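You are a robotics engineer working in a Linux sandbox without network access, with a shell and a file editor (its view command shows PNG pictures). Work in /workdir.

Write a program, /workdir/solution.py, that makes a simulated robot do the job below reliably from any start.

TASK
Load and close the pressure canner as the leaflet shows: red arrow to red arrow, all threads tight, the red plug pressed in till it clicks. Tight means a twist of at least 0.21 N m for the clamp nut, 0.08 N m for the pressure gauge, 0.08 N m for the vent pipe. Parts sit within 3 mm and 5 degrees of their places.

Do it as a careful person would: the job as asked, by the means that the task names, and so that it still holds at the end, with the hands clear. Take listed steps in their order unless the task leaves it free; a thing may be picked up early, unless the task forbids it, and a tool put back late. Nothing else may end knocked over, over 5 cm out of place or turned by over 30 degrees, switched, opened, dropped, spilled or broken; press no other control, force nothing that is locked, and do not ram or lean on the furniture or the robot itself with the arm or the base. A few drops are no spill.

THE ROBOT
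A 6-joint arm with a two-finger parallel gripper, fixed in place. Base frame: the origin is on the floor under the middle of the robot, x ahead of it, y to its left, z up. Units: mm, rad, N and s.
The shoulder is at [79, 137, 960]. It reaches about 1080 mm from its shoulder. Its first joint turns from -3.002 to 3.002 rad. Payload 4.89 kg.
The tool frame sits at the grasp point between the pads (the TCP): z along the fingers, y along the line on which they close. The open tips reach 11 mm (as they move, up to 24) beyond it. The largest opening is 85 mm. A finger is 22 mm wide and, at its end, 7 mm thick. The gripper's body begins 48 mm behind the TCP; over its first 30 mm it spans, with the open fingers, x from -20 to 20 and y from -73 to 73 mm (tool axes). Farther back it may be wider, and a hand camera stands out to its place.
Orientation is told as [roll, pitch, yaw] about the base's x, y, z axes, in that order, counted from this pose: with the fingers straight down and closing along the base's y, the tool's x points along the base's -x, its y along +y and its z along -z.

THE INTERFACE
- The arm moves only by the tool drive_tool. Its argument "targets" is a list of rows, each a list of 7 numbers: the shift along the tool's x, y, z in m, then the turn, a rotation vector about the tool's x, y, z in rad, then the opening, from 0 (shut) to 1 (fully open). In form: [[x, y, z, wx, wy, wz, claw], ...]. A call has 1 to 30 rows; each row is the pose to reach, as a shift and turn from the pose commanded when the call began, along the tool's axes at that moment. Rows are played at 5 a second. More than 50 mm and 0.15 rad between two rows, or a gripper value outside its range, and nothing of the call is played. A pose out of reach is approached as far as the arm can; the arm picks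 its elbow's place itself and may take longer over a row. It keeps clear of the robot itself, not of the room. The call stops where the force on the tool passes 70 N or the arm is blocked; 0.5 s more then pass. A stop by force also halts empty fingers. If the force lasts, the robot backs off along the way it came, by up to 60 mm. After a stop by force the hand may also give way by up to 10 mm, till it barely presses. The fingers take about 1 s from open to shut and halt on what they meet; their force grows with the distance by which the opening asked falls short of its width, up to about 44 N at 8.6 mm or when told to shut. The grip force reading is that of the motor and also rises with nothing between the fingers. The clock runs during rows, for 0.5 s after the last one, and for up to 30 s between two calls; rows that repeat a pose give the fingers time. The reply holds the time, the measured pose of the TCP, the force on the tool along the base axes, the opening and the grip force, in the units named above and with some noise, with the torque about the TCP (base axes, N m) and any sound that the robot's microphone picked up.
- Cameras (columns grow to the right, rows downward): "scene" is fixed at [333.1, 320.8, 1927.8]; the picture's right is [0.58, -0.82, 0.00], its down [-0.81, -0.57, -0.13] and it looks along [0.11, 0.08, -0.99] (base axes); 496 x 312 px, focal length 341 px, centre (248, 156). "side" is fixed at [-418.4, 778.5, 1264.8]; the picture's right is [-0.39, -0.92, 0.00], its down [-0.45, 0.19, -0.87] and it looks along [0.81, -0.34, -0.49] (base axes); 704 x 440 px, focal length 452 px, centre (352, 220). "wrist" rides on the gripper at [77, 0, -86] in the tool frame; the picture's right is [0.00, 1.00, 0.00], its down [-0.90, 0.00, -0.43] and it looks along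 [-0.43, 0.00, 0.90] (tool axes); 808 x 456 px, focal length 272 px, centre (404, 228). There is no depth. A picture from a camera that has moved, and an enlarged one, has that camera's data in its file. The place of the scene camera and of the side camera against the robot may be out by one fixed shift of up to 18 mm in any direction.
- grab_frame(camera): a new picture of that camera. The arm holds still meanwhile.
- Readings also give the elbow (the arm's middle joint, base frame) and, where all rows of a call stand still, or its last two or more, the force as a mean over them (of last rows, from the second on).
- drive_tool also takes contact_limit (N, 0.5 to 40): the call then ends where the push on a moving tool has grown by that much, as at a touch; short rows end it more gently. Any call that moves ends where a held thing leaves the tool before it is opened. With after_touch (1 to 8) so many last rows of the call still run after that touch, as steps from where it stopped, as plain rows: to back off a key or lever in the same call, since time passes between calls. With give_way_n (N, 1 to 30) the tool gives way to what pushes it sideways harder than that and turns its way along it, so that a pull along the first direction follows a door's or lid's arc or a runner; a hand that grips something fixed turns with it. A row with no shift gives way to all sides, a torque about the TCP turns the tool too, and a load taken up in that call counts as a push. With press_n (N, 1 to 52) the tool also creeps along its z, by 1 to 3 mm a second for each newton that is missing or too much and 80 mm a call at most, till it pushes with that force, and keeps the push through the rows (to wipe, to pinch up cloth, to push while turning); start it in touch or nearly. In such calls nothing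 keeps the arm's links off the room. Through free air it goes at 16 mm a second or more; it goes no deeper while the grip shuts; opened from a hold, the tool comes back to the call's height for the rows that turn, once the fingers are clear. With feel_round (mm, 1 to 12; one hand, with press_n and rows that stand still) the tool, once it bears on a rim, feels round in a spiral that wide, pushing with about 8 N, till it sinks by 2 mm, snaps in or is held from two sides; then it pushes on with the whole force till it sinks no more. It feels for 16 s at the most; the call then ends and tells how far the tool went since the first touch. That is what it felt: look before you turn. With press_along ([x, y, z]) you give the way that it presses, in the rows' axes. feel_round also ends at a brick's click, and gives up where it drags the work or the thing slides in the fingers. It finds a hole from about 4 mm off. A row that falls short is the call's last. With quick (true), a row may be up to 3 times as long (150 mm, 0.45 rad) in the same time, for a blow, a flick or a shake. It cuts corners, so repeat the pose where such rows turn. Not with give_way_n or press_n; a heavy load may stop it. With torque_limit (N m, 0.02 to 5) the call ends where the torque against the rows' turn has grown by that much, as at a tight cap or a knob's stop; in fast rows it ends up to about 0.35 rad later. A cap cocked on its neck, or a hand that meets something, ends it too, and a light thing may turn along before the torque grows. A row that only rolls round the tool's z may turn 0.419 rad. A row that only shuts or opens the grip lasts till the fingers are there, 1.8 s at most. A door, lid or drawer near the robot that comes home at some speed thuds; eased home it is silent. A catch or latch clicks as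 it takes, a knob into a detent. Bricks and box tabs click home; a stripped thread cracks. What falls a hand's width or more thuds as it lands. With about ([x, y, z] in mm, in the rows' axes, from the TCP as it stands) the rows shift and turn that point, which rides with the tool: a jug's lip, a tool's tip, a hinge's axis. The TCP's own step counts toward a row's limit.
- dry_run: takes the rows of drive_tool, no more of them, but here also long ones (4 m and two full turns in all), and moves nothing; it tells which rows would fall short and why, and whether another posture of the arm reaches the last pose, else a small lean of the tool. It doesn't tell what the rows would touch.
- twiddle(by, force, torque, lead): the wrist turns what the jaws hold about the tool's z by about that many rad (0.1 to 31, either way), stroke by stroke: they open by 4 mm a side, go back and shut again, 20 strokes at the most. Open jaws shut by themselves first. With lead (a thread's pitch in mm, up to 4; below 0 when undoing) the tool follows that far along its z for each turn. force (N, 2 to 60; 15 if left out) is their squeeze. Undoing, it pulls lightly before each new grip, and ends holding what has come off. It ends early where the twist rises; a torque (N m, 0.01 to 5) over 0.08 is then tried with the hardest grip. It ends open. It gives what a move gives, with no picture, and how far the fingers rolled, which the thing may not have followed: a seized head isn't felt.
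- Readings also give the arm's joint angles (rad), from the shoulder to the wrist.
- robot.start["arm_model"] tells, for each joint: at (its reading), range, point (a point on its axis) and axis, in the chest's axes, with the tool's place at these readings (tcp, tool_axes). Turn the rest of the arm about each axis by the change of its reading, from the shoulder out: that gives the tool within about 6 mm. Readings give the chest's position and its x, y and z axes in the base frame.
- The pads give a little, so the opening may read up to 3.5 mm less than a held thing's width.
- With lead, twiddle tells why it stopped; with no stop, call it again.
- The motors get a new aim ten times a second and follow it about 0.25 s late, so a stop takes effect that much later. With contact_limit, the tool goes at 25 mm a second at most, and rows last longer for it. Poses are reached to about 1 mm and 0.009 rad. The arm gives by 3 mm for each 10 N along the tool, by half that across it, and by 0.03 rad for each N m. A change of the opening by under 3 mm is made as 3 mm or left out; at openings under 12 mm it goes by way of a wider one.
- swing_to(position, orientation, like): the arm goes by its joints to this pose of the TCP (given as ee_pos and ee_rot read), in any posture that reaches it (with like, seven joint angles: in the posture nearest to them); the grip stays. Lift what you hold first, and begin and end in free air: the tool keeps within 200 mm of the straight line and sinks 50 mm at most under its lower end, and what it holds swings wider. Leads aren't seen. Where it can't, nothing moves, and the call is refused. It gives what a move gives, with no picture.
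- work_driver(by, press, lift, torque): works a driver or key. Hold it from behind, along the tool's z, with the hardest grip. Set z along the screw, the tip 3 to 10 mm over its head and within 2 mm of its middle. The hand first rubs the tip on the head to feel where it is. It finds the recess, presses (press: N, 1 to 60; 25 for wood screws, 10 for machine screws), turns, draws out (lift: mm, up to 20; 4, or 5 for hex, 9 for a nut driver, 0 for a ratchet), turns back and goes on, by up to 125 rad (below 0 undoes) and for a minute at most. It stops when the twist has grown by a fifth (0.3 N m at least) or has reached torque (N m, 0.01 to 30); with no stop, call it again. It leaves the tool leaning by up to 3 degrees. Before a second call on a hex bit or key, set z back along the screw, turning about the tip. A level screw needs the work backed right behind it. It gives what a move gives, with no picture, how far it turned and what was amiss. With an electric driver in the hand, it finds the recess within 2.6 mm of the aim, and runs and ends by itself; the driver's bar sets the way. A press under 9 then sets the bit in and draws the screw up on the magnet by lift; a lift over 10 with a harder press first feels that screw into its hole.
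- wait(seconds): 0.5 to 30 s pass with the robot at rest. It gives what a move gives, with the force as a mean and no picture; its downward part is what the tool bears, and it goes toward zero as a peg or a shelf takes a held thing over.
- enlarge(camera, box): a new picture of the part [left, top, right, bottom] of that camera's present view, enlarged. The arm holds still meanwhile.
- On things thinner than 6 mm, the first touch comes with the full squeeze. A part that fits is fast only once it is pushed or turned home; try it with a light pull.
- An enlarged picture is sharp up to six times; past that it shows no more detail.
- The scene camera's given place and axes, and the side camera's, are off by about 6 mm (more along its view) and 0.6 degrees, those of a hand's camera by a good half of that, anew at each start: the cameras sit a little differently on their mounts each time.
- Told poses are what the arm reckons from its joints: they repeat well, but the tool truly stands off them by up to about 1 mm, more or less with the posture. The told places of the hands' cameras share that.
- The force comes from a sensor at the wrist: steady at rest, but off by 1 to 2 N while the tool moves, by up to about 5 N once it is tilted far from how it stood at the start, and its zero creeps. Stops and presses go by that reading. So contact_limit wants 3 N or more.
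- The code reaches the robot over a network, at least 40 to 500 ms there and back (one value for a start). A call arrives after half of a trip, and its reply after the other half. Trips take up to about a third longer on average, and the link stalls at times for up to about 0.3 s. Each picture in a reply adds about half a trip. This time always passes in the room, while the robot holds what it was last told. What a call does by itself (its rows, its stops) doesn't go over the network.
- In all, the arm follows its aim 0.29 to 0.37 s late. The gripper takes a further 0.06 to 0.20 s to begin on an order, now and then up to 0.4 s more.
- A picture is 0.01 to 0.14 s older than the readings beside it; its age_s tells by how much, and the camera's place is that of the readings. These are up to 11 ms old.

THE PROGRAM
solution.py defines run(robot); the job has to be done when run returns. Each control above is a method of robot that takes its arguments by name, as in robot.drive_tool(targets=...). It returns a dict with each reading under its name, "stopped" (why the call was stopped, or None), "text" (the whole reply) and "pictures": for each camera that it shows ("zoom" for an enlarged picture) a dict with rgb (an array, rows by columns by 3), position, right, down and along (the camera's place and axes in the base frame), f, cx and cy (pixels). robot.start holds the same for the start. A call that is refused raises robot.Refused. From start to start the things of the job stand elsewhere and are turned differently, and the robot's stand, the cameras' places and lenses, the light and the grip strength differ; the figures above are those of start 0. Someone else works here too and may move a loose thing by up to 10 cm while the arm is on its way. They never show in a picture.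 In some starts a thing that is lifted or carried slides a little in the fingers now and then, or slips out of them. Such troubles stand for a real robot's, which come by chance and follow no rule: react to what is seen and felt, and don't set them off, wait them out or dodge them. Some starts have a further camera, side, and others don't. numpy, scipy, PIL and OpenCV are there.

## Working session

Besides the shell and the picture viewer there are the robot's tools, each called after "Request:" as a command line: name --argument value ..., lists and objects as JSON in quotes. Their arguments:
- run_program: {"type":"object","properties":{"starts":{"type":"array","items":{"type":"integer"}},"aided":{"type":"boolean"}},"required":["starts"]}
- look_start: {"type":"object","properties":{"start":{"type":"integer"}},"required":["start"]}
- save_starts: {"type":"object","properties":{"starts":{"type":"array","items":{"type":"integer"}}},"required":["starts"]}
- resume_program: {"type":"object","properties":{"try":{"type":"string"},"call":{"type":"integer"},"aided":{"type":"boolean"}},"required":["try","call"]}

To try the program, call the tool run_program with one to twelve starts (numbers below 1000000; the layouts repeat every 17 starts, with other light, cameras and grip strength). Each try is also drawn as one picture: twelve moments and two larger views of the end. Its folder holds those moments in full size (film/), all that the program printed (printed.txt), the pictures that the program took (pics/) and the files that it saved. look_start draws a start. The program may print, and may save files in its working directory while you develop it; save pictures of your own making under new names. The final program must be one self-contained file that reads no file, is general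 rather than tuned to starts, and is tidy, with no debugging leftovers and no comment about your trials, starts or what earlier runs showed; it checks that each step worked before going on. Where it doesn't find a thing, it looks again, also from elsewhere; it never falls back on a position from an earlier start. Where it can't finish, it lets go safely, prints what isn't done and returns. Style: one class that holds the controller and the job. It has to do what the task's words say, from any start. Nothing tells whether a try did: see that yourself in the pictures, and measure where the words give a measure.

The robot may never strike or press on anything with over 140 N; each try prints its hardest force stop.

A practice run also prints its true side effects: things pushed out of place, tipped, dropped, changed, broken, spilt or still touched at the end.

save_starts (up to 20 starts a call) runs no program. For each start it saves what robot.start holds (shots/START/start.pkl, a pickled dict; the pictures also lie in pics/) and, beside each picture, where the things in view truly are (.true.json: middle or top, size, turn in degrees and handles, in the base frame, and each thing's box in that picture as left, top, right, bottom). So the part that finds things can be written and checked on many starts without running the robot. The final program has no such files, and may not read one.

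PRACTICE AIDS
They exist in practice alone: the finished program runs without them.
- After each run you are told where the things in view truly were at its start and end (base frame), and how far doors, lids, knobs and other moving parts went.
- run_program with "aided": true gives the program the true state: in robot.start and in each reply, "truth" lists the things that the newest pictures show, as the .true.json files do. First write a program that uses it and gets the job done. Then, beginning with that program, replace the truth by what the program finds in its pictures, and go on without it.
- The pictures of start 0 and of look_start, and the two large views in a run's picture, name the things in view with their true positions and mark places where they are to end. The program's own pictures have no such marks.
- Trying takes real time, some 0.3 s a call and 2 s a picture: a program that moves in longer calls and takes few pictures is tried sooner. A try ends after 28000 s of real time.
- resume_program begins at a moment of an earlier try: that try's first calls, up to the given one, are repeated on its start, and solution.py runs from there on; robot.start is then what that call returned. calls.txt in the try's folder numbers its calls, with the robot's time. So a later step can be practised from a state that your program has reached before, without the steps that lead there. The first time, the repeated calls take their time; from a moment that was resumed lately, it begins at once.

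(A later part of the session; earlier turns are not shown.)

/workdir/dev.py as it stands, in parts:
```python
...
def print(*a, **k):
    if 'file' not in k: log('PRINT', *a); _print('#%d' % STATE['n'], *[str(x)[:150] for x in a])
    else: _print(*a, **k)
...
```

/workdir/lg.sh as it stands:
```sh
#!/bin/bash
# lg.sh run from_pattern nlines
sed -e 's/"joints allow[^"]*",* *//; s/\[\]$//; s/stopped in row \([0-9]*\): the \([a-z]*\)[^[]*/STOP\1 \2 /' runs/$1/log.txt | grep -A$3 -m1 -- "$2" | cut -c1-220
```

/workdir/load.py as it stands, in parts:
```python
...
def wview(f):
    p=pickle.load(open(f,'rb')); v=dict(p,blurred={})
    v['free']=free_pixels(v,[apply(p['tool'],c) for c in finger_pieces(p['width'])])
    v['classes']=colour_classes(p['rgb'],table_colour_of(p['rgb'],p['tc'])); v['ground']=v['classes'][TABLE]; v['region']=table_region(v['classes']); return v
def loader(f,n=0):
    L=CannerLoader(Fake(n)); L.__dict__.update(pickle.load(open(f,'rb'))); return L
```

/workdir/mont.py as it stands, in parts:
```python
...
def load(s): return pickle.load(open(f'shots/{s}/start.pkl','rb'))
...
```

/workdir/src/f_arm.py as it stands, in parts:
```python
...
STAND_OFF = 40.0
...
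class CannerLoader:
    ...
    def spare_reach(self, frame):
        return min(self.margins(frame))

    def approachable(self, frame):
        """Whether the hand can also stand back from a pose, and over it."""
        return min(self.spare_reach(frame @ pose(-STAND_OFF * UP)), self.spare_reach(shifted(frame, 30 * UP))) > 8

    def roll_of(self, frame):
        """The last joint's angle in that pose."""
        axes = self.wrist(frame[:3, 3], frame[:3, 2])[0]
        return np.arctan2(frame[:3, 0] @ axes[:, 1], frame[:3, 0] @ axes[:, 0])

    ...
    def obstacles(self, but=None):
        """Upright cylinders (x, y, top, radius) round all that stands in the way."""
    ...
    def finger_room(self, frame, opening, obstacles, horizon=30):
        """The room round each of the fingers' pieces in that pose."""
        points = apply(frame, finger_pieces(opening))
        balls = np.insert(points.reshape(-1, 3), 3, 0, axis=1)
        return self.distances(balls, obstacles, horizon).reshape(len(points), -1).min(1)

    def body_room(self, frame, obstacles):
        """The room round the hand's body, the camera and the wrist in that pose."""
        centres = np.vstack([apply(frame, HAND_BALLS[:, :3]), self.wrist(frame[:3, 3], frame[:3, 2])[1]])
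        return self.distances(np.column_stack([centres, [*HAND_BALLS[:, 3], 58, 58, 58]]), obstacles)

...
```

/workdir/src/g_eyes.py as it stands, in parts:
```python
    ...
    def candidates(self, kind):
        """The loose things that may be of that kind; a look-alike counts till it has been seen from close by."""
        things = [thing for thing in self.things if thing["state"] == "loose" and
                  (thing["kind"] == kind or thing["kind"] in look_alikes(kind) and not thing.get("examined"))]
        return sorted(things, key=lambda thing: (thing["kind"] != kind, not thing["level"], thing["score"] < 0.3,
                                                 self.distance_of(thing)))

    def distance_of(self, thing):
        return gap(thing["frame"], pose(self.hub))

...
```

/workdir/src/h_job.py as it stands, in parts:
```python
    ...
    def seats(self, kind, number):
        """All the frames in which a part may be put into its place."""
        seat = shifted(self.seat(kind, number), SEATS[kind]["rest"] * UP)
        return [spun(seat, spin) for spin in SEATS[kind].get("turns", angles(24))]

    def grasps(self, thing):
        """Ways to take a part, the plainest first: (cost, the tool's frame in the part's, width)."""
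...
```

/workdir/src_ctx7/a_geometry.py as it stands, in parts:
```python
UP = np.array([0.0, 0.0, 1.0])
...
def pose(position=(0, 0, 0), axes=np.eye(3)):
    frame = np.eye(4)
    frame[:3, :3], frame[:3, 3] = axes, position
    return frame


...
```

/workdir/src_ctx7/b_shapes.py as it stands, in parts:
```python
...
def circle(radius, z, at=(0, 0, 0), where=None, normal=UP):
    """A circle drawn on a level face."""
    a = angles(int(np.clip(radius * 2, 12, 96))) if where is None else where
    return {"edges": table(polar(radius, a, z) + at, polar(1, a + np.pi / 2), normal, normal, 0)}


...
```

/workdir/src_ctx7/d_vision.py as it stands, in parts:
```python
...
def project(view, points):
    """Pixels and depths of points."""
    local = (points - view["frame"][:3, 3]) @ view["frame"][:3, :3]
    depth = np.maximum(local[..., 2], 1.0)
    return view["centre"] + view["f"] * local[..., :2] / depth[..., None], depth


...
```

Request:
run_program --starts '[301,304,305,307,316,319]' --aided false

```text
start 301: the program ran to its end; ended at 1714 s after 817 calls; force stops 0; side effects: none; picture: runs/021_start301/film.png
truly, at the start (base frame, mm): canner pot middle [540.0, 465.0, 800.0], turned -47.0 degrees; jar rack middle [712.0, 271.0, 779.0], turned -45.0 degrees; small relish jar middle [511.0, 254.0, 770.0], turned -46.0 degrees; small relish jar middle [870.0, 67.0, 770.0], turned 7.0 degrees; small relish jar middle [616.0, 96.0, 770.0], turned -158.0 degrees; small relish jar middle [708.0, -49.0, 770.0], turned 119.0 degrees; canner lid middle [257.0, 820.0, 761.0], turned -98.0 degrees; regulator weight middle [234.0, 437.0, 748.0], turned 10.0 degrees; clamp nut middle [187.0, 492.0, 743.0], turned -156.0 degrees;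 clamp nut middle [283.0, 479.0, 743.0], turned 113.0 degrees; clamp nut middle [416.0, 216.0, 743.0], turned 174.0 degrees; clamp nut middle [402.0, 614.0, 743.0], turned 12.0 degrees; pressure gauge middle [901.0, 184.0, 756.0], turned 133.0 degrees; vent pipe middle [766.0, 401.0, 745.0], turned 66.0 degrees; safety plug middle [781.0, -7.0, 746.0], turned -71.0 degrees
truly, at the end (base frame, mm): canner pot middle [540.0, 466.0, 800.0], turned -48.0 degrees; jar rack middle [549.0, 474.0, 785.0], turned -49.0 degrees; small relish jar middle [546.0, 423.0, 781.0], turned -148.0 degrees; small relish jar middle [498.0, 477.0, 781.0], turned 11.0 degrees; small relish jar middle [553.0, 526.0, 781.0], turned -79.0 degrees; small relish jar middle [601.0, 471.0, 781.0], turned 137.0 degrees; canner lid middle [550.0, 473.0, 859.0], turned -48.0 degrees; regulator weight middle [563.0, 410.0, 897.0], turned -1.0 degrees; clamp nut middle [430.0, 480.0, 858.0], turned 158.0 degrees; clamp nut middle [556.0, 593.0, 858.0], turned 79.0 degrees; clamp nut middle [668.0, 467.0, 858.0], turned 138.0 degrees; clamp nut middle [542.0, 355.0, 858.0], turned 30.0 degrees; pressure gauge middle [597.0, 516.0, 879.0], turned 177.0 degrees; vent pipe middle [563.0, 410.0, 880.0], turned -160.0 degrees; safety plug middle [489.0, 493.0, 868.0], turned -21.0 degrees; leaflet middle [777.0, 594.0, 868.0], turned -47.0 degrees
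#41 Trying again: the rack has been moved.
#816 The canner is loaded and closed.

start 304: the program ran to its end; ended at 1585 s after 791 calls; force stops 0; side effects: none; picture: runs/021_start304/film.png
truly, at the start (base frame, mm): canner pot middle [526.0, 526.0, 800.0], turned -45.0 degrees; jar rack middle [747.0, 377.0, 779.0], turned -45.0 degrees; small relish jar middle [697.0, 223.0, 770.0], turned -140.0 degrees; small relish jar middle [580.0, 309.0, 770.0], turned -88.0 degrees; small relish jar middle [868.0, 149.0, 770.0], turned -143.0 degrees; small relish jar middle [730.0, 103.0, 770.0], turned 142.0 degrees; canner lid middle [345.0, 791.0, 761.0], turned -98.0 degrees; regulator weight middle [423.0, 387.0, 748.0], turned -43.0 degrees; clamp nut middle [267.0, 573.0, 743.0], turned 44.0 degrees; clamp nut middle [201.0, 679.0, 743.0], turned 127.0 degrees; clamp nut middle [325.0, 475.0, 743.0], turned -42.0 degrees; clamp nut middle [568.0, 707.0, 743.0], turned 90.0 degrees; pressure gauge middle [842.0, 482.0, 756.0], turned -139.0 degrees; vent pipe middle [963.0, 287.0, 745.0], turned -92.0 degrees; safety plug middle [595.0, 201.0, 746.0], turned 104.0 degrees
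truly, at the end (base frame, mm): canner pot middle [524.0, 524.0, 800.0], turned -47.0 degrees; jar rack middle [533.0, 532.0, 785.0], turned -47.0 degrees; small relish jar middle [481.0, 534.0, 781.0], turned -150.0 degrees; small relish jar middle [536.0, 585.0, 781.0], turned -22.0 degrees; small relish jar middle [585.0, 530.0, 781.0], turned -138.0 degrees; small relish jar middle [532.0, 480.0, 781.0], turned -138.0 degrees; canner lid middle [533.0, 532.0, 859.0], turned -47.0 degrees; regulator weight middle [547.0, 470.0, 897.0], turned -50.0 degrees; clamp nut middle [414.0, 536.0, 858.0], turned 15.0 degrees; clamp nut middle [537.0, 651.0, 858.0], turned 86.0 degrees; clamp nut middle [652.0, 528.0, 858.0], turned -78.0 degrees; clamp nut middle [529.0, 413.0, 858.0], turned -114.0 degrees; pressure gauge middle [580.0, 576.0, 879.0], turned -133.0 degrees; vent pipe middle [547.0, 470.0, 880.0], turned -10.0 degrees; safety plug middle [472.0, 551.0, 868.0], turned 140.0 degrees; leaflet middle [790.0, 768.0, 868.0], turned -36.0 degrees
#755 Trying again: the weight slipped out of the fingers.
#790 The canner is loaded and closed.

start 305: the program ran to its end; ended at 1623 s after 774 calls; force stops 0; side effects: none; picture: runs/021_start305/film.png
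truly, at the start (base frame, mm): canner pot middle [419.0, 420.0, 800.0], turned -45.0 degrees; jar rack middle [672.0, 301.0, 779.0], turned 35.0 degrees; small relish jar middle [301.0, 299.0, 770.0], turned -33.0 degrees; small relish jar middle [563.0, 171.0, 770.0], turned 99.0 degrees; small relish jar middle [789.0, 37.0, 770.0], turned -171.0 degrees; small relish jar middle [609.0, 46.0, 770.0], turned -41.0 degrees; canner lid middle [221.0, 765.0, 761.0], turned -166.0 degrees; regulator weight middle [440.0, 165.0, 748.0], turned -138.0 degrees; clamp nut middle [192.0, 489.0, 743.0], turned 85.0 degrees; clamp nut middle [106.0, 583.0, 743.0], turned -96.0 degrees; clamp nut middle [376.0, 634.0, 743.0], turned -132.0 degrees; clamp nut middle [11.0, 614.0, 743.0], turned 8.0 degrees; pressure gauge middle [809.0, 138.0, 756.0], turned -150.0 degrees; vent pipe middle [692.0, -38.0, 745.0], turned -132.0 degrees; safety plug middle [466.0, 107.0, 746.0], turned -22.0 degrees; fittings holder middle [746.0, 166.0, 745.0], turned -45.0 degrees
truly, at the end (base frame, mm): canner pot middle [419.0, 419.0, 800.0], turned -46.0 degrees; jar rack middle [427.0, 427.0, 785.0], turned 44.0 degrees; small relish jar middle [428.0, 479.0, 781.0], turned 19.0 degrees; small relish jar middle [376.0, 428.0, 781.0], turned 106.0 degrees; small relish jar middle [479.0, 427.0, 781.0], turned -149.0 degrees; small relish jar middle [427.0, 376.0, 781.0], turned 55.0 degrees; canner lid middle [428.0, 428.0, 859.0], turned -45.0 degrees; regulator weight middle [445.0, 366.0, 897.0], turned -116.0 degrees; clamp nut middle [546.0, 426.0, 858.0], turned 36.0 degrees; clamp nut middle [308.0, 429.0, 858.0], turned -165.0 degrees; clamp nut middle [426.0, 309.0, 858.0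], turned 171.0 degrees; clamp nut middle [428.0, 547.0, 858.0], turned -69.0 degrees; pressure gauge middle [473.0, 473.0, 879.0], turned -98.0 degrees; vent pipe middle [444.0, 366.0, 880.0], turned -158.0 degrees; safety plug middle [366.0, 445.0, 868.0], turned -59.0 degrees; leaflet middle [714.0, 607.0, 868.0], turned -50.0 degrees
#703 Trying again: the plug has been moved.
#773 The canner is loaded and closed.

start 307: the program ran to its end; ended at 1843 s after 834 calls; force stops 0; side effects: none; picture: runs/021_start307/film.png
truly, at the start (base frame, mm): canner pot middle [510.0, 592.0, 800.0], turned -35.0 degrees; jar rack middle [712.0, 412.0, 779.0], turned -45.0 degrees; small relish jar middle [496.0, 316.0, 770.0], turned 26.0 degrees; small relish jar middle [824.0, 124.0, 770.0], turned -67.0 degrees; small relish jar middle [625.0, 225.0, 770.0], turned -102.0 degrees; small relish jar middle [702.0, 150.0, 770.0], turned -12.0 degrees; canner lid middle [290.0, 774.0, 761.0], turned -48.0 degrees; regulator weight middle [568.0, 279.0, 748.0], turned -115.0 degrees; clamp nut middle [92.0, 723.0, 743.0], turned 3.0 degrees; clamp nut middle [255.0, 595.0, 743.0], turned -108.0 degrees; clamp nut middle [105.0, 813.0, 743.0], turned -13.0 degrees; clamp nut middle [393.0, 419.0, 743.0], turned 151.0 degrees; pressure gauge middle [910.0, 324.0, 756.0], turned -10.0 degrees; vent pipe middle [749.0, 210.0, 745.0], turned 43.0 degrees; safety plug middle [789.0, 506.0, 746.0], turned 78.0 degrees
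truly, at the end (base frame, mm): canner pot middle [509.0, 594.0, 800.0], turned -35.0 degrees; jar rack middle [515.0, 603.0, 785.0], turned -35.0 degrees; small relish jar middle [507.0, 654.0, 781.0], turned 101.0 degrees; small relish jar middle [567.0, 612.0, 781.0], turned -50.0 degrees; small relish jar middle [463.0, 594.0, 781.0], turned -99.0 degrees; small relish jar middle [525.0, 552.0, 781.0], turned -85.0 degrees; canner lid middle [516.0, 603.0, 859.0], turned -35.0 degrees; regulator weight middle [691.0, 316.0, 751.0], turned 103.0 degrees; clamp nut middle [495.0, 721.0, 858.0], turned -48.0 degrees; clamp nut middle [398.0, 583.0, 858.0], turned -170.0 degrees; clamp nut middle [535.0, 486.0, 858.0], turned -108.0 degrees; clamp nut middle [633.0, 623.0, 858.0], turned 115.0 degrees; pressure gauge middle [553.0, 655.0, 879.0], turned 68.0 degrees; vent pipe middle [543.0, 545.0, 880.0], turned -134.0 degrees; safety plug middle [452.0, 609.0, 868.0], turned 94.0 degrees
#68 Trying again: the jar slipped out of the fingers.
#763 Trying again: the weight slipped out of the fingers.
#805 Trying again: the weight slipped out of the fingers.
#819 Trying again: no viewpoint is in reach.
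#821 Trying again: no viewpoint is in reach.
#823 Trying again: no viewpoint is in reach.
#825 Trying again: no viewpoint is in reach.
#827 Trying again: no viewpoint is in reach.
#829 Trying again: no viewpoint is in reach.
#831 Trying again: no viewpoint is in reach.
#833 Trying again: no viewpoint is in reach.
#833 Stopped: a step went wrong ten times. Not done: weight.

start 316: the program ran to its end; ended at 1713 s after 780 calls; force stops 0; side effects: none; picture: runs/021_start316/film.png
truly, at the start (base frame, mm): canner pot middle [554.0, 568.0, 800.0], turned -41.0 degrees; jar rack middle [803.0, 386.0, 779.0], turned -47.0 degrees; small relish jar middle [664.0, 285.0, 770.0], turned 156.0 degrees; small relish jar middle [784.0, 215.0, 770.0], turned 136.0 degrees; small relish jar middle [890.0, 138.0, 770.0], turned -151.0 degrees; small relish jar middle [1044.0, 250.0, 770.0], turned 118.0 degrees; canner lid middle [397.0, 813.0, 761.0], turned 126.0 degrees; regulator weight middle [732.0, 626.0, 748.0], turned -30.0 degrees; clamp nut middle [291.0, 653.0, 743.0], turned 128.0 degrees; clamp nut middle [454.0, 411.0, 743.0], turned -41.0 degrees; clamp nut middle [227.0, 709.0, 743.0], turned 72.0 degrees; clamp nut middle [338.0, 528.0, 743.0], turned 101.0 degrees; pressure gauge middle [955.0, 338.0, 768.0], turned -38.0 degrees; vent pipe middle [1019.0, 358.0, 745.0], turned 95.0 degrees; safety plug middle [914.0, 221.0, 746.0], turned -3.0 degrees
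truly, at the end (base frame, mm): canner pot middle [554.0, 568.0, 800.0], turned -41.0 degrees; jar rack middle [562.0, 576.0, 785.0], turned -42.0 degrees; small relish jar middle [560.0, 628.0, 781.0], turned -134.0 degrees; small relish jar middle [614.0, 578.0, 781.0], turned 146.0 degrees; small relish jar middle [510.0, 573.0, 781.0], turned -143.0 degrees; small relish jar middle [564.0, 523.0, 781.0], turned 21.0 degrees; canner lid middle [561.0, 577.0, 859.0], turned -42.0 degrees; regulator weight middle [732.0, 626.0, 748.0], turned -30.0 degrees; clamp nut middle [554.0, 695.0, 858.0], turned 86.0 degrees; clamp nut middle [680.0, 584.0, 858.0], turned -75.0 degrees; clamp nut middle [569.0, 458.0, 858.0], turned 5.0 degrees; clamp nut middle [443.0, 569.0, 858.0], turned 58.0 degrees; pressure gauge middle [604.0, 625.0, 879.0], turned 28.0 degrees; vent pipe middle [1019.0, 358.0, 745.0], turned 95.0 degrees; safety plug middle [914.0, 221.0, 746.0], turned -3.0 degrees; fittings holder middle [917.0, 291.0, 745.0], turned -38.0 degrees
#45 Trying again: the rack has been moved.
#701 Trying again: the pipe cannot be taken as it lies.
#710 Trying again: the pipe cannot be taken as it lies.
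#719 Trying again: the pipe cannot be taken as it lies.
#727 Trying again: the pipe cannot be taken as it lies.
#736 Trying again: the pipe cannot be taken as it lies.
#745 Trying again: the pipe cannot be taken as it lies.
#753 Trying again: the pipe cannot be taken as it lies.
#762 Trying again: the pipe cannot be taken as it lies.
#771 Trying again: the pipe cannot be taken as it lies.
#779 Trying again: the pipe cannot be taken as it lies.
#779 Stopped: a step went wrong ten times. Not done: pipe, plug, weight.

start 319: the program ran to its end; ended at 1679 s after 775 calls; force stops 0; side effects: none; picture: runs/021_start319/film.png
truly, at the start (base frame, mm): canner pot middle [543.0, 582.0, 800.0], turned -139.0 degrees; jar rack middle [759.0, 453.0, 779.0], turned -140.0 degrees; small relish jar middle [526.0, 316.0, 770.0], turned -107.0 degrees; small relish jar middle [667.0, 321.0, 770.0], turned -52.0 degrees; small relish jar middle [796.0, 108.0, 770.0], turned 14.0 degrees; small relish jar middle [619.0, 236.0, 770.0], turned -72.0 degrees; canner lid middle [353.0, 759.0, 761.0], turned -51.0 degrees; regulator weight middle [398.0, 396.0, 748.0], turned -105.0 degrees; clamp nut middle [232.0, 639.0, 743.0], turned 97.0 degrees; clamp nut middle [175.0, 599.0, 743.0], turned -70.0 degrees; clamp nut middle [313.0, 526.0, 743.0], turned 158.0 degrees; clamp nut middle [191.0, 837.0, 743.0], turned 8.0 degrees; pressure gauge middle [971.0, 298.0, 756.0], turned -157.0 degrees; vent pipe middle [640.0, 117.0, 745.0], turned -158.0 degrees; safety plug middle [834.0, 196.0, 746.0], turned 76.0 degrees
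truly, at the end (base frame, mm): canner pot middle [543.0, 583.0, 800.0], turned -140.0 degrees; jar rack middle [551.0, 574.0, 785.0], turned -140.0 degrees; small relish jar middle [557.0, 627.0, 781.0], turned -38.0 degrees; small relish jar middle [548.0, 522.0, 781.0], turned 12.0 degrees; small relish jar middle [603.0, 571.0, 781.0], turned 17.0 degrees; small relish jar middle [499.0, 579.0, 781.0], turned 81.0 degrees; canner lid middle [551.0, 574.0, 859.0], turned -140.0 degrees; regulator weight middle [488.0, 564.0, 897.0], turned -88.0 degrees; clamp nut middle [669.0, 565.0, 858.0], turned 32.0 degrees; clamp nut middle [560.0, 693.0, 858.0], turned -125.0 degrees; clamp nut middle [541.0, 456.0, 858.0], turned 105.0 degrees; clamp nut middle [432.0, 584.0, 858.0], turned -61.0 degrees; pressure gauge middle [592.0, 525.0, 879.0], turned -169.0 degrees; vent pipe middle [488.0, 563.0, 880.0], turned 108.0 degrees; safety plug middle [573.0, 634.0, 868.0], turned 168.0 degrees; leaflet middle [797.0, 728.0, 868.0], turned -48.0 degrees
#68 Trying again: the jar slipped out of the fingers.
#774 The canner is loaded and closed.
```

```bash
cd /workdir; ./lg.sh 021_start307 "install weight" 60; ls runs/021_start307/s*weight*
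```

```text
1675.7 #751 ==== install weight 0
1685.1 #756 register weight 0.83 [567 280 734] t0 
1685.1 #756 plan lean 0 tilt 0 roll 0.0 w 32 open 54 at [ 0.   0.  29.6]
1691.0 #759 pregrasp sup 0.95 d [-0.5 -0.1  0.2] tilt 0.0 dyaw -0.0 col 0.97 
1696.4 #761    drive 8 {'contact_limit': 6} p [566.2, 279.9, 764.0] F [0.4, -1.6, 1.1] Mz 0.03 w 54.1 q6 0.003  
1698.3 #762 picked w 32.8
1700.2 #763    drive 9 {} p [566.9, 280.2, 903.1] F [0.9, -1.3, 0.2] Mz 0.0 w 0.0 q6 0.003 STOP6 held 
1700.2 #763 PRINT Trying again: the weight slipped out of the fingers.
1703.7 #765 ==== install weight 0
1713.7 #771 register weight 0.52 [583 257 750] t88 
1726.8 #777 register weight 0.66 [583 257 749] t88 
1726.8 #777 plan None
1726.8 #777 plan None
1726.8 #777 plan lean 89 tilt 1 roll -1.6 w 32 open 54 at [-13.6   0.   15. ]
1726.8 #777 plan lean 89 tilt 1 roll -0.1 w 26 open 48 at [-14.   0.  13.]
1734.8 #780 pregrasp sup 0.95 d [-0.8 -0.  -0.1] tilt 0.5 dyaw 1.5 col 0.92 
1740.1 #782    drive 8 {'contact_limit': 6} p [586.0, 245.8, 764.4] F [0.8, -1.4, 0.6] Mz 0.01 w 48.0 q6 -0.066  
1742.0 #783 picked w 25.9
1749.1 #787 hold sup 0.67 d [ 1.8 -1.1 -0.4] tilt 4.2 dyaw -15.7 moved [ 1.  -0.5  0.7] 
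1754.3 #789    drive 10 {'contact_limit': 4} p [747.0, 70.4, 764.5] F [0.2, -1.3, 1.3] Mz 0.0 w 25.9 q6 0.487 STOP10 force 
1768.7 #797 register weight 0.70 [754  82 750] t88 
1768.7 #797 plan lean 34 tilt 53 roll 1.8 w 32 open 54 at [-11.6   0.   31.6]
1775.7 #800 pregrasp sup 0.98 d [ 0.5 -0.5  0.1] tilt 0.7 dyaw 0.4 col 0.97 
1781.0 #802    drive 8 {'contact_limit': 6} p [737.6, 55.5, 763.4] F [2.6, -2.0, 2.3] Mz 0.39 w 53.1 q6 1.822  
1783.0 #803 picked w 32.8
1789.0 #805    drive 16 {} p [643.6, 259.3, 996.1] F [1.4, -1.5, 1.6] Mz 0.19 w 0.0 q6 0.979 STOP12 held ['heard: thud']
1789.0 #805 PRINT Trying again: the weight slipped out of the fingers.
1792.5 #807 ==== install weight 0
1803.6 #813 register  
1815.8 #819 register  
1815.8 #819 PRINT Trying again: no viewpoint is in reach.
1822.6 #821 ==== install weight 0
1822.6 #821 PRINT Trying again: no viewpoint is in reach.
1825.6 #823 ==== install weight 0
1825.6 #823 PRINT Trying again: no viewpoint is in reach.
1828.7 #825 ==== install weight 0
1828.7 #825 PRINT Trying again: no viewpoint is in reach.
1832.0 #827 ==== install weight 0
1832.0 #827 PRINT Trying again: no viewpoint is in reach.
1835.0 #829 ==== install weight 0
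1835.0 #829 PRINT Trying again: no viewpoint is in reach.
1838.1 #831 ==== install weight 0
1838.1 #831 PRINT Trying again: no viewpoint is in reach.
1841.2 #833 ==== install weight 0
1841.2 #833 PRINT Trying again: no viewpoint is in reach.
1841.2 #833 PRINT Stopped: a step went wrong ten times. Not done: weight.
1843.0 #834 end cpu 136.214365539 MB 362
runs/021_start307/s751_weight0.pkl
runs/021_start307/s765_weight0.pkl
runs/021_start307/s807_weight0.pkl
runs/021_start307/s821_weight0.pkl
runs/021_start307/s823_weight0.pkl
runs/021_start307/s825_weight0.pkl
runs/021_start307/s827_weight0.pkl
runs/021_start307/s829_weight0.pkl
runs/021_start307/s831_weight0.pkl
runs/021_start307/s833_weight0.pkl
```

```bash
cd /workdir && ./lg.sh 021_start316 "install pipe" 22; ls runs/021_start316/s*pipe* runs/021_start316/w69* runs/021_start316/w70*; grep -m3 register runs/021_start316/log.txt | cut -c1-900
```

```text
1528.6 #694 ==== install pipe 0
1544.8 #701 register pipe 0.83 [1021  335  744] t89 
1544.8 #701 plan None
1544.8 #701 plan None
1544.8 #701 plan None
1544.8 #701 plan None
1544.8 #701 PRINT Trying again: the pipe cannot be taken as it lies.
1549.6 #703 ==== install pipe 0
1564.6 #710 register pipe 0.78 [1021  335  744] t90 
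1564.6 #710 plan None
1564.6 #710 plan None
1564.6 #710 plan None
1564.6 #710 plan None
1564.6 #710 PRINT Trying again: the pipe cannot be taken as it lies.
1569.5 #712 ==== install pipe 0
1583.4 #719 register pipe 0.79 [1021  335  744] t90 
1583.4 #719 plan None
1583.4 #719 plan None
1583.4 #719 plan None
1583.4 #719 plan None
1583.4 #719 PRINT Trying again: the pipe cannot be taken as it lies.
1588.2 #721 ==== install pipe 0
1599.6 #727 register pipe 0.84 [1021  336  743] t90 
runs/021_start316/s694_pipe0.pkl
runs/021_start316/s703_pipe0.pkl
runs/021_start316/s712_pipe0.pkl
runs/021_start316/s721_pipe0.pkl
runs/021_start316/s729_pipe0.pkl
runs/021_start316/s738_pipe0.pkl
runs/021_start316/s747_pipe0.pkl
runs/021_start316/s755_pipe0.pkl
runs/021_start316/s764_pipe0.pkl
runs/021_start316/s773_pipe0.pkl
runs/021_start316/w697.pkl
runs/021_start316/w701.pkl
runs/021_start316/w706.pkl
  85.0 #37 register nut 0.90 [338 528 733] t0; nut 0.87 [455 411 733] t0; nut 0.86 [291 653 733] t0; rack 0.84 [803 386 734] t0; nut 0.82 [227 709 733] t0; weight 0.79 [732 625 733] t0; lid 0.64 [398 813 733] t0; jar 0.52 [664 285 734] t0; plug 0.52 [914 220 733] t0; jar 0.50 [890 137 733] t0; jar 0.49 [1044  249  733] t0; gauge 0.49 [1000  314  738] t54; gauge 0.48 [954 337 746] t0; holder 0.36 [917 290 734] t0; pipe 0.31 [1030  339  739] t63; weight 0.29 [ 334 1105  748] t86; jar 0.28 [784 214 735] t0; weight 0.21 [657 812 734] t0 
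 126.1 #42 register rack 0.88 [803 386 734] t0 
 146.0 #53 register rack 0.78 [833 456 734] t0 
```

View /workdir/runs/021_start316/film.png

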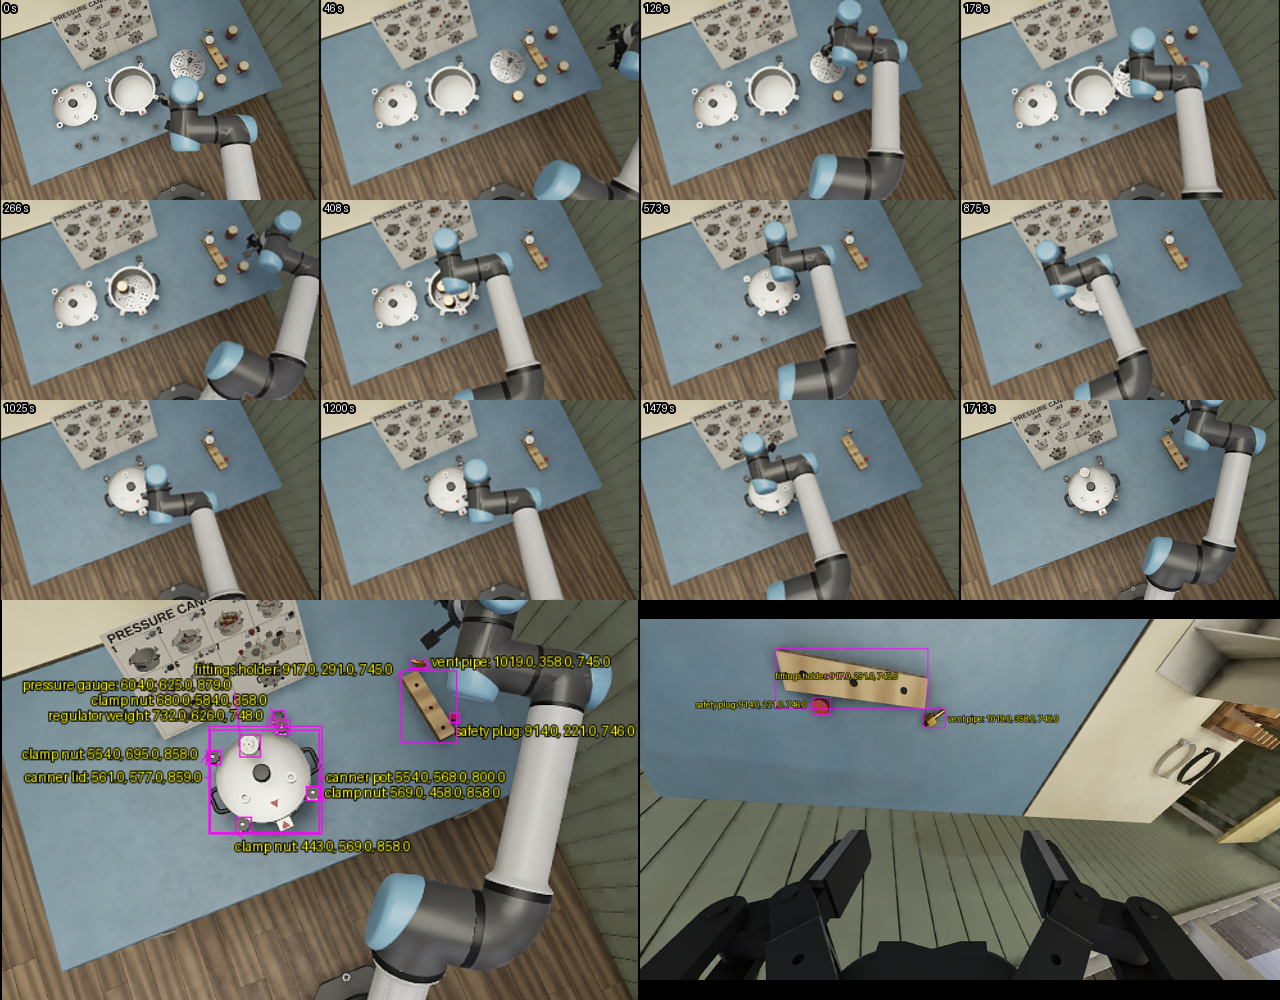

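```bash
cd /workdir && cat > t_a.py <<'E'
from load import *
from collections import Counter
L=loader('runs/021_start316/s712_pipe0.pkl',316)
print([(x['kind'],x['state'],x['frame'][:3,3].round(),round(x.get('score',0),2)) for x in L.things if x['state']=='loose'])
t=L.candidates('pipe')[0]; print(t['frame'], L.hub, L.distance_of(t))
obs=L.obstacles(but=t); seats=L.seats('pipe',0)
for plain,grasp,width in L.grasps(t):
    if abs(grasp[0,3]+0)>100: continue
    tool=t['frame']@grasp; before=tool@pose(-STAND_OFF*UP)
    if not L.approachable(tool): continue
    print('%.1f'%plain,'lean %d tilt %d'%(np.degrees(np.arccos(-grasp[2,2])),np.degrees(np.arccos(-tool[2,2]))),width,'roll %.1f'%L.roll_of(tool),'reach %.0f'%L.spare_reach(tool),'body %.0f'%L.body_room(tool,obs).min(),'fing %.1f %.1f'%(L.finger_room(tool,width+22,obs).min(),L.finger_room(tool,width+10,obs).min()),grasp[:3,3])
E
OMP_NUM_THREADS=1 timeout 200 python t_a.py | head -90; grep -h "install pipe" -A3 runs/0*_start10/log.txt | cut -c1-200; python - <<'E'
import json,glob
import numpy as np
for f in sorted(glob.glob('/workdir/shots/*/')):
    n=int(f.split('/')[-2])
    ts={}
    for g in glob.glob(f+'**/*.true.json',recursive=True):
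        d=json.load(open(g)); d=d if isinstance(d,list) else d.get('things',d)
        for t in d:
            if t['name'] in('vent pipe','fittings holder'): ts[t['name']]=t
    p=ts.get('vent pipe')
    if p and np.hypot(p['centre'][0]-60,p['centre'][1])>900: print(n,n%17,p['centre'],p['yaw'],p.get('tilt'),round(np.hypot(p['centre'][0]-60,p['centre'][1])),ts.get('fittings holder',{}).get('centre'))
E
```

```text
[('weight', 'loose', array([732., 625., 733.]), np.float64(0.79)), ('plug', 'loose', array([914., 220., 733.]), np.float64(0.52)), ('gauge', 'loose', array([1000.,  314.,  738.]), np.float64(0.49)), ('holder', 'loose', array([917., 290., 734.]), np.float64(0.36)), ('weight', 'loose', array([ 334., 1105.,  748.]), np.float64(0.29)), ('weight', 'loose', array([657., 812., 734.]), np.float64(0.21)), ('pipe', 'loose', array([1021.,  335.,  744.]), np.float64(0.78))]
[[  -0.     -1.     -0.08 1021.11]
 [  -0.01   -0.08    1.    335.4 ]
 [  -1.      0.     -0.01  743.88]
 [   0.      0.      0.      1.  ]] [ 60.   -0.1 960.1] 1017.9793511877713
15.3 lean 89 tilt 30 44.0 roll 0.1 reach 12 body 28 fing -7.9 -10.4 [-16.43   7.28  22.  ]
15.3 lean 89 tilt 30 44.0 roll -3.0 reach 12 body 28 fing -7.9 -10.4 [-16.43   7.28  22.  ]
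15.3 lean 89 tilt 30 44.0 roll 0.1 reach 14 body 28 fing -9.5 -11.3 [-16.42   9.59  22.  ]
15.3 lean 89 tilt 30 44.0 roll -3.0 reach 14 body 28 fing -9.5 -11.3 [-16.42   9.59  22.  ]
15.4 lean 89 tilt 30 44.0 roll 0.1 reach 9 body 28 fing -7.9 -8.8 [-16.44   4.97  22.  ]
15.4 lean 89 tilt 30 44.0 roll -3.0 reach 9 body 28 fing -7.9 -8.8 [-16.44   4.97  22.  ]
15.8 lean 89 tilt 35 44.0 roll 0.1 reach 22 body 23 fing -10.1 -11.4 [-16.21   6.57  22.  ]
15.8 lean 89 tilt 35 44.0 roll -3.0 reach 22 body 23 fing -10.1 -11.4 [-16.21   6.57  22.  ]
15.9 lean 89 tilt 35 44.0 roll 0.1 reach 25 body 24 fing -10.7 -13.0 [-16.2    9.01  22.  ]
15.9 lean 89 tilt 35 44.0 roll -3.0 reach 25 body 24 fing -10.7 -13.0 [-16.2    9.01  22.  ]
16.0 lean 89 tilt 30 44.0 roll 0.1 reach 16 body 28 fing -9.5 -12.0 [-16.41  11.9   22.  ]
16.0 lean 89 tilt 30 44.0 roll -3.0 reach 16 body 28 fing -9.5 -12.0 [-16.41  11.9   22.  ]
16.0 lean 89 tilt 35 44.0 roll 0.1 reach 27 body 24 fing -11.2 -13.7 [-16.19  11.45  22.  ]
16.0 lean 89 tilt 35 44.0 roll -3.0 reach 27 body 24 fing -11.2 -13.7 [-16.19  11.45  22.  ]
16.4 lean 89 tilt 40 44.0 roll 0.1 reach 33 body 19 fing -12.1 -14.3 [-15.79   8.14  22.  ]
16.4 lean 89 tilt 40 44.0 roll -3.0 reach 33 body 19 fing -12.1 -14.3 [-15.79   8.14  22.  ]
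16.6 lean 89 tilt 40 44.0 roll 0.1 reach 35 body 19 fing -13.3 -15.6 [-15.78  10.75  22.  ]
16.6 lean 89 tilt 40 44.0 roll -3.0 reach 35 body 19 fing -13.3 -15.6 [-15.78  10.75  22.  ]
16.6 lean 89 tilt 30 44.0 roll 0.1 reach 18 body 28 fing -10.5 -12.0 [-16.4   14.21  22.  ]
16.6 lean 89 tilt 30 44.0 roll -3.0 reach 18 body 28 fing -10.5 -12.0 [-16.4   14.21  22.  ]
16.8 lean 89 tilt 35 44.0 roll 0.1 reach 29 body 24 fing -12.3 -14.7 [-16.17  13.89  22.  ]
16.8 lean 89 tilt 35 44.0 roll -3.0 reach 29 body 24 fing -12.3 -14.7 [-16.17  13.89  22.  ]
16.8 lean 89 tilt 40 44.0 roll 0.1 reach 38 body 20 fing -13.7 -16.0 [-15.76  13.36  22.  ]
16.8 lean 89 tilt 40 44.0 roll -3.0 reach 38 body 20 fing -13.7 -16.0 [-15.76  13.36  22.  ]
17.0 lean 89 tilt 45 44.0 roll 0.1 reach 41 body 14 fing -14.9 -16.8 [-15.19   9.65  22.  ]
17.0 lean 89 tilt 45 44.0 roll -3.0 reach 41 body 14 fing -14.9 -16.8 [-15.19   9.65  22.  ]
17.3 lean 89 tilt 45 44.0 roll 0.1 reach 44 body 14 fing -15.4 -17.5 [-15.17  12.48  22.  ]
17.3 lean 89 tilt 45 44.0 roll -3.0 reach 44 body 15 fing -15.4 -17.5 [-15.17  12.48  22.  ]
17.6 lean 89 tilt 45 44.0 roll 0.1 reach 46 body 14 fing -15.3 -19.1 [-15.16  15.31  22.  ]
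17.6 lean 89 tilt 45 44.0 roll -3.0 reach 46 body 16 fing -15.3 -19.1 [-15.16  15.31  22.  ]
17.6 lean 89 tilt 50 44.0 roll 0.1 reach 46 body 3 fing -16.9 -19.2 [-14.41  11.08  22.  ]
17.6 lean 89 tilt 50 44.0 roll -3.0 reach 46 body 11 fing -16.9 -19.2 [-14.41  11.08  22.  ]
18.0 lean 89 tilt 50 44.0 roll 0.1 reach 49 body 3 fing -16.0 -20.8 [-14.39  14.2   22.  ]
18.0 lean 89 tilt 50 44.0 roll -3.0 reach 49 body 12 fing -16.0 -20.8 [-14.39  14.2   22.  ]
1104.4 #510 ==== install pipe 0
1118.1 #517 register pipe 0.82 [1021  336  744] t90 ERR [ 0.1  1.2 -1. ] tilt 90/90 yaw -171/95
1118.1 #517 plan None
1118.1 #517 plan lean 89 tilt 30 roll 0.1 w 42 open 64 at [-17.2   7.7  21. ]
10 10 [1019.0, 357.0, 745.0] 95.0 90 1023 None
100 15 [963.0, 287.0, 745.0] -92.0 90 948 None
107 5 [917.0, 432.0, 745.0] 72.0 90 960 None
109 7 [1020.0, 263.0, 745.0] 81.0 90 995 None
112 10 [1019.0, 357.0, 745.0] 95.0 90 1023 None
117 15 [963.0, 287.0, 745.0] -92.0 90 948 None
15 15 [963.0, 287.0, 745.0] -92.0 90 948 None
202 15 [963.0, 287.0, 745.0] -92.0 90 948 None
209 5 [917.0, 432.0, 745.0] 72.0 90 960 None
211 7 [1020.0, 263.0, 745.0] 81.0 90 995 None
214 10 [1019.0, 357.0, 745.0] 95.0 90 1023 None
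219 15 [963.0, 287.0, 745.0] -92.0 90 948 None
24 7 [1020.0, 263.0, 745.0] 81.0 90 995 None
5 5 [917.0, 433.0, 745.0] 72.0 90 960 None
7 7 [1020.0, 263.0, 745.0] 81.0 90 995 None
```

```bash
cd /workdir && cat > t_a.py <<'E'
from load import *
L=loader('runs/021_start307/s807_weight0.pkl',307)
print([(x['kind'],x['state'],x['frame'][:3,3].round(),round(x.get('score',0),2)) for x in L.things if x['state']=='loose'], L.lost_at)
L=loader('runs/021_start307/s821_weight0.pkl',307)
print([(x['kind'],x['state'],x['frame'][:3,3].round(),round(x.get('score',0),2)) for x in L.things if x['state']=='loose'], L.lost_at)
ims=[]
for f in sorted(glob.glob('runs/021_start307/w8[01]*.pkl'))[1:]:
    v=wview(f); im=v['rgb'][:,:,::-1].copy(); u=project(v,np.array([691,316,751.]))[0]; cv2.circle(im,(int(u[0]),int(u[1])),25,(255,0,255),1); cv2.putText(im,f[-8:],(5,20),0,.6,(0,255,255),2); ims.append(im); print(f)
cv2.imwrite('v/m.png',np.vstack([np.hstack(ims[:2]),np.hstack(ims[2:4])]))
E
OMP_NUM_THREADS=1 timeout 200 python t_a.py
```

```text
[('holder', 'loose', array([819., 307., 733.]), np.float64(0.51)), ('nut', 'loose', array([ 345., 1304.,  749.]), np.float64(0.22)), ('gauge', 'loose', array([679., 210., 738.]), np.float64(0.22)), ('weight', 'loose', array([ 319., 1223.,  734.]), np.float64(0.22)), ('weight', 'loose', array([ 346., 1267.,  733.]), np.float64(0.2))] [649.87 281.99 733.92]
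[('holder', 'loose', array([819., 307., 733.]), np.float64(0.51)), ('nut', 'loose', array([ 345., 1304.,  749.]), np.float64(0.22)), ('gauge', 'loose', array([679., 210., 738.]), np.float64(0.22)), ('weight', 'loose', array([ 319., 1223.,  734.]), np.float64(0.22)), ('weight', 'loose', array([ 346., 1267.,  733.]), np.float64(0.2))] None
runs/021_start307/w810.pkl
runs/021_start307/w813.pkl
runs/021_start307/w816.pkl
runs/021_start307/w819.pkl
```

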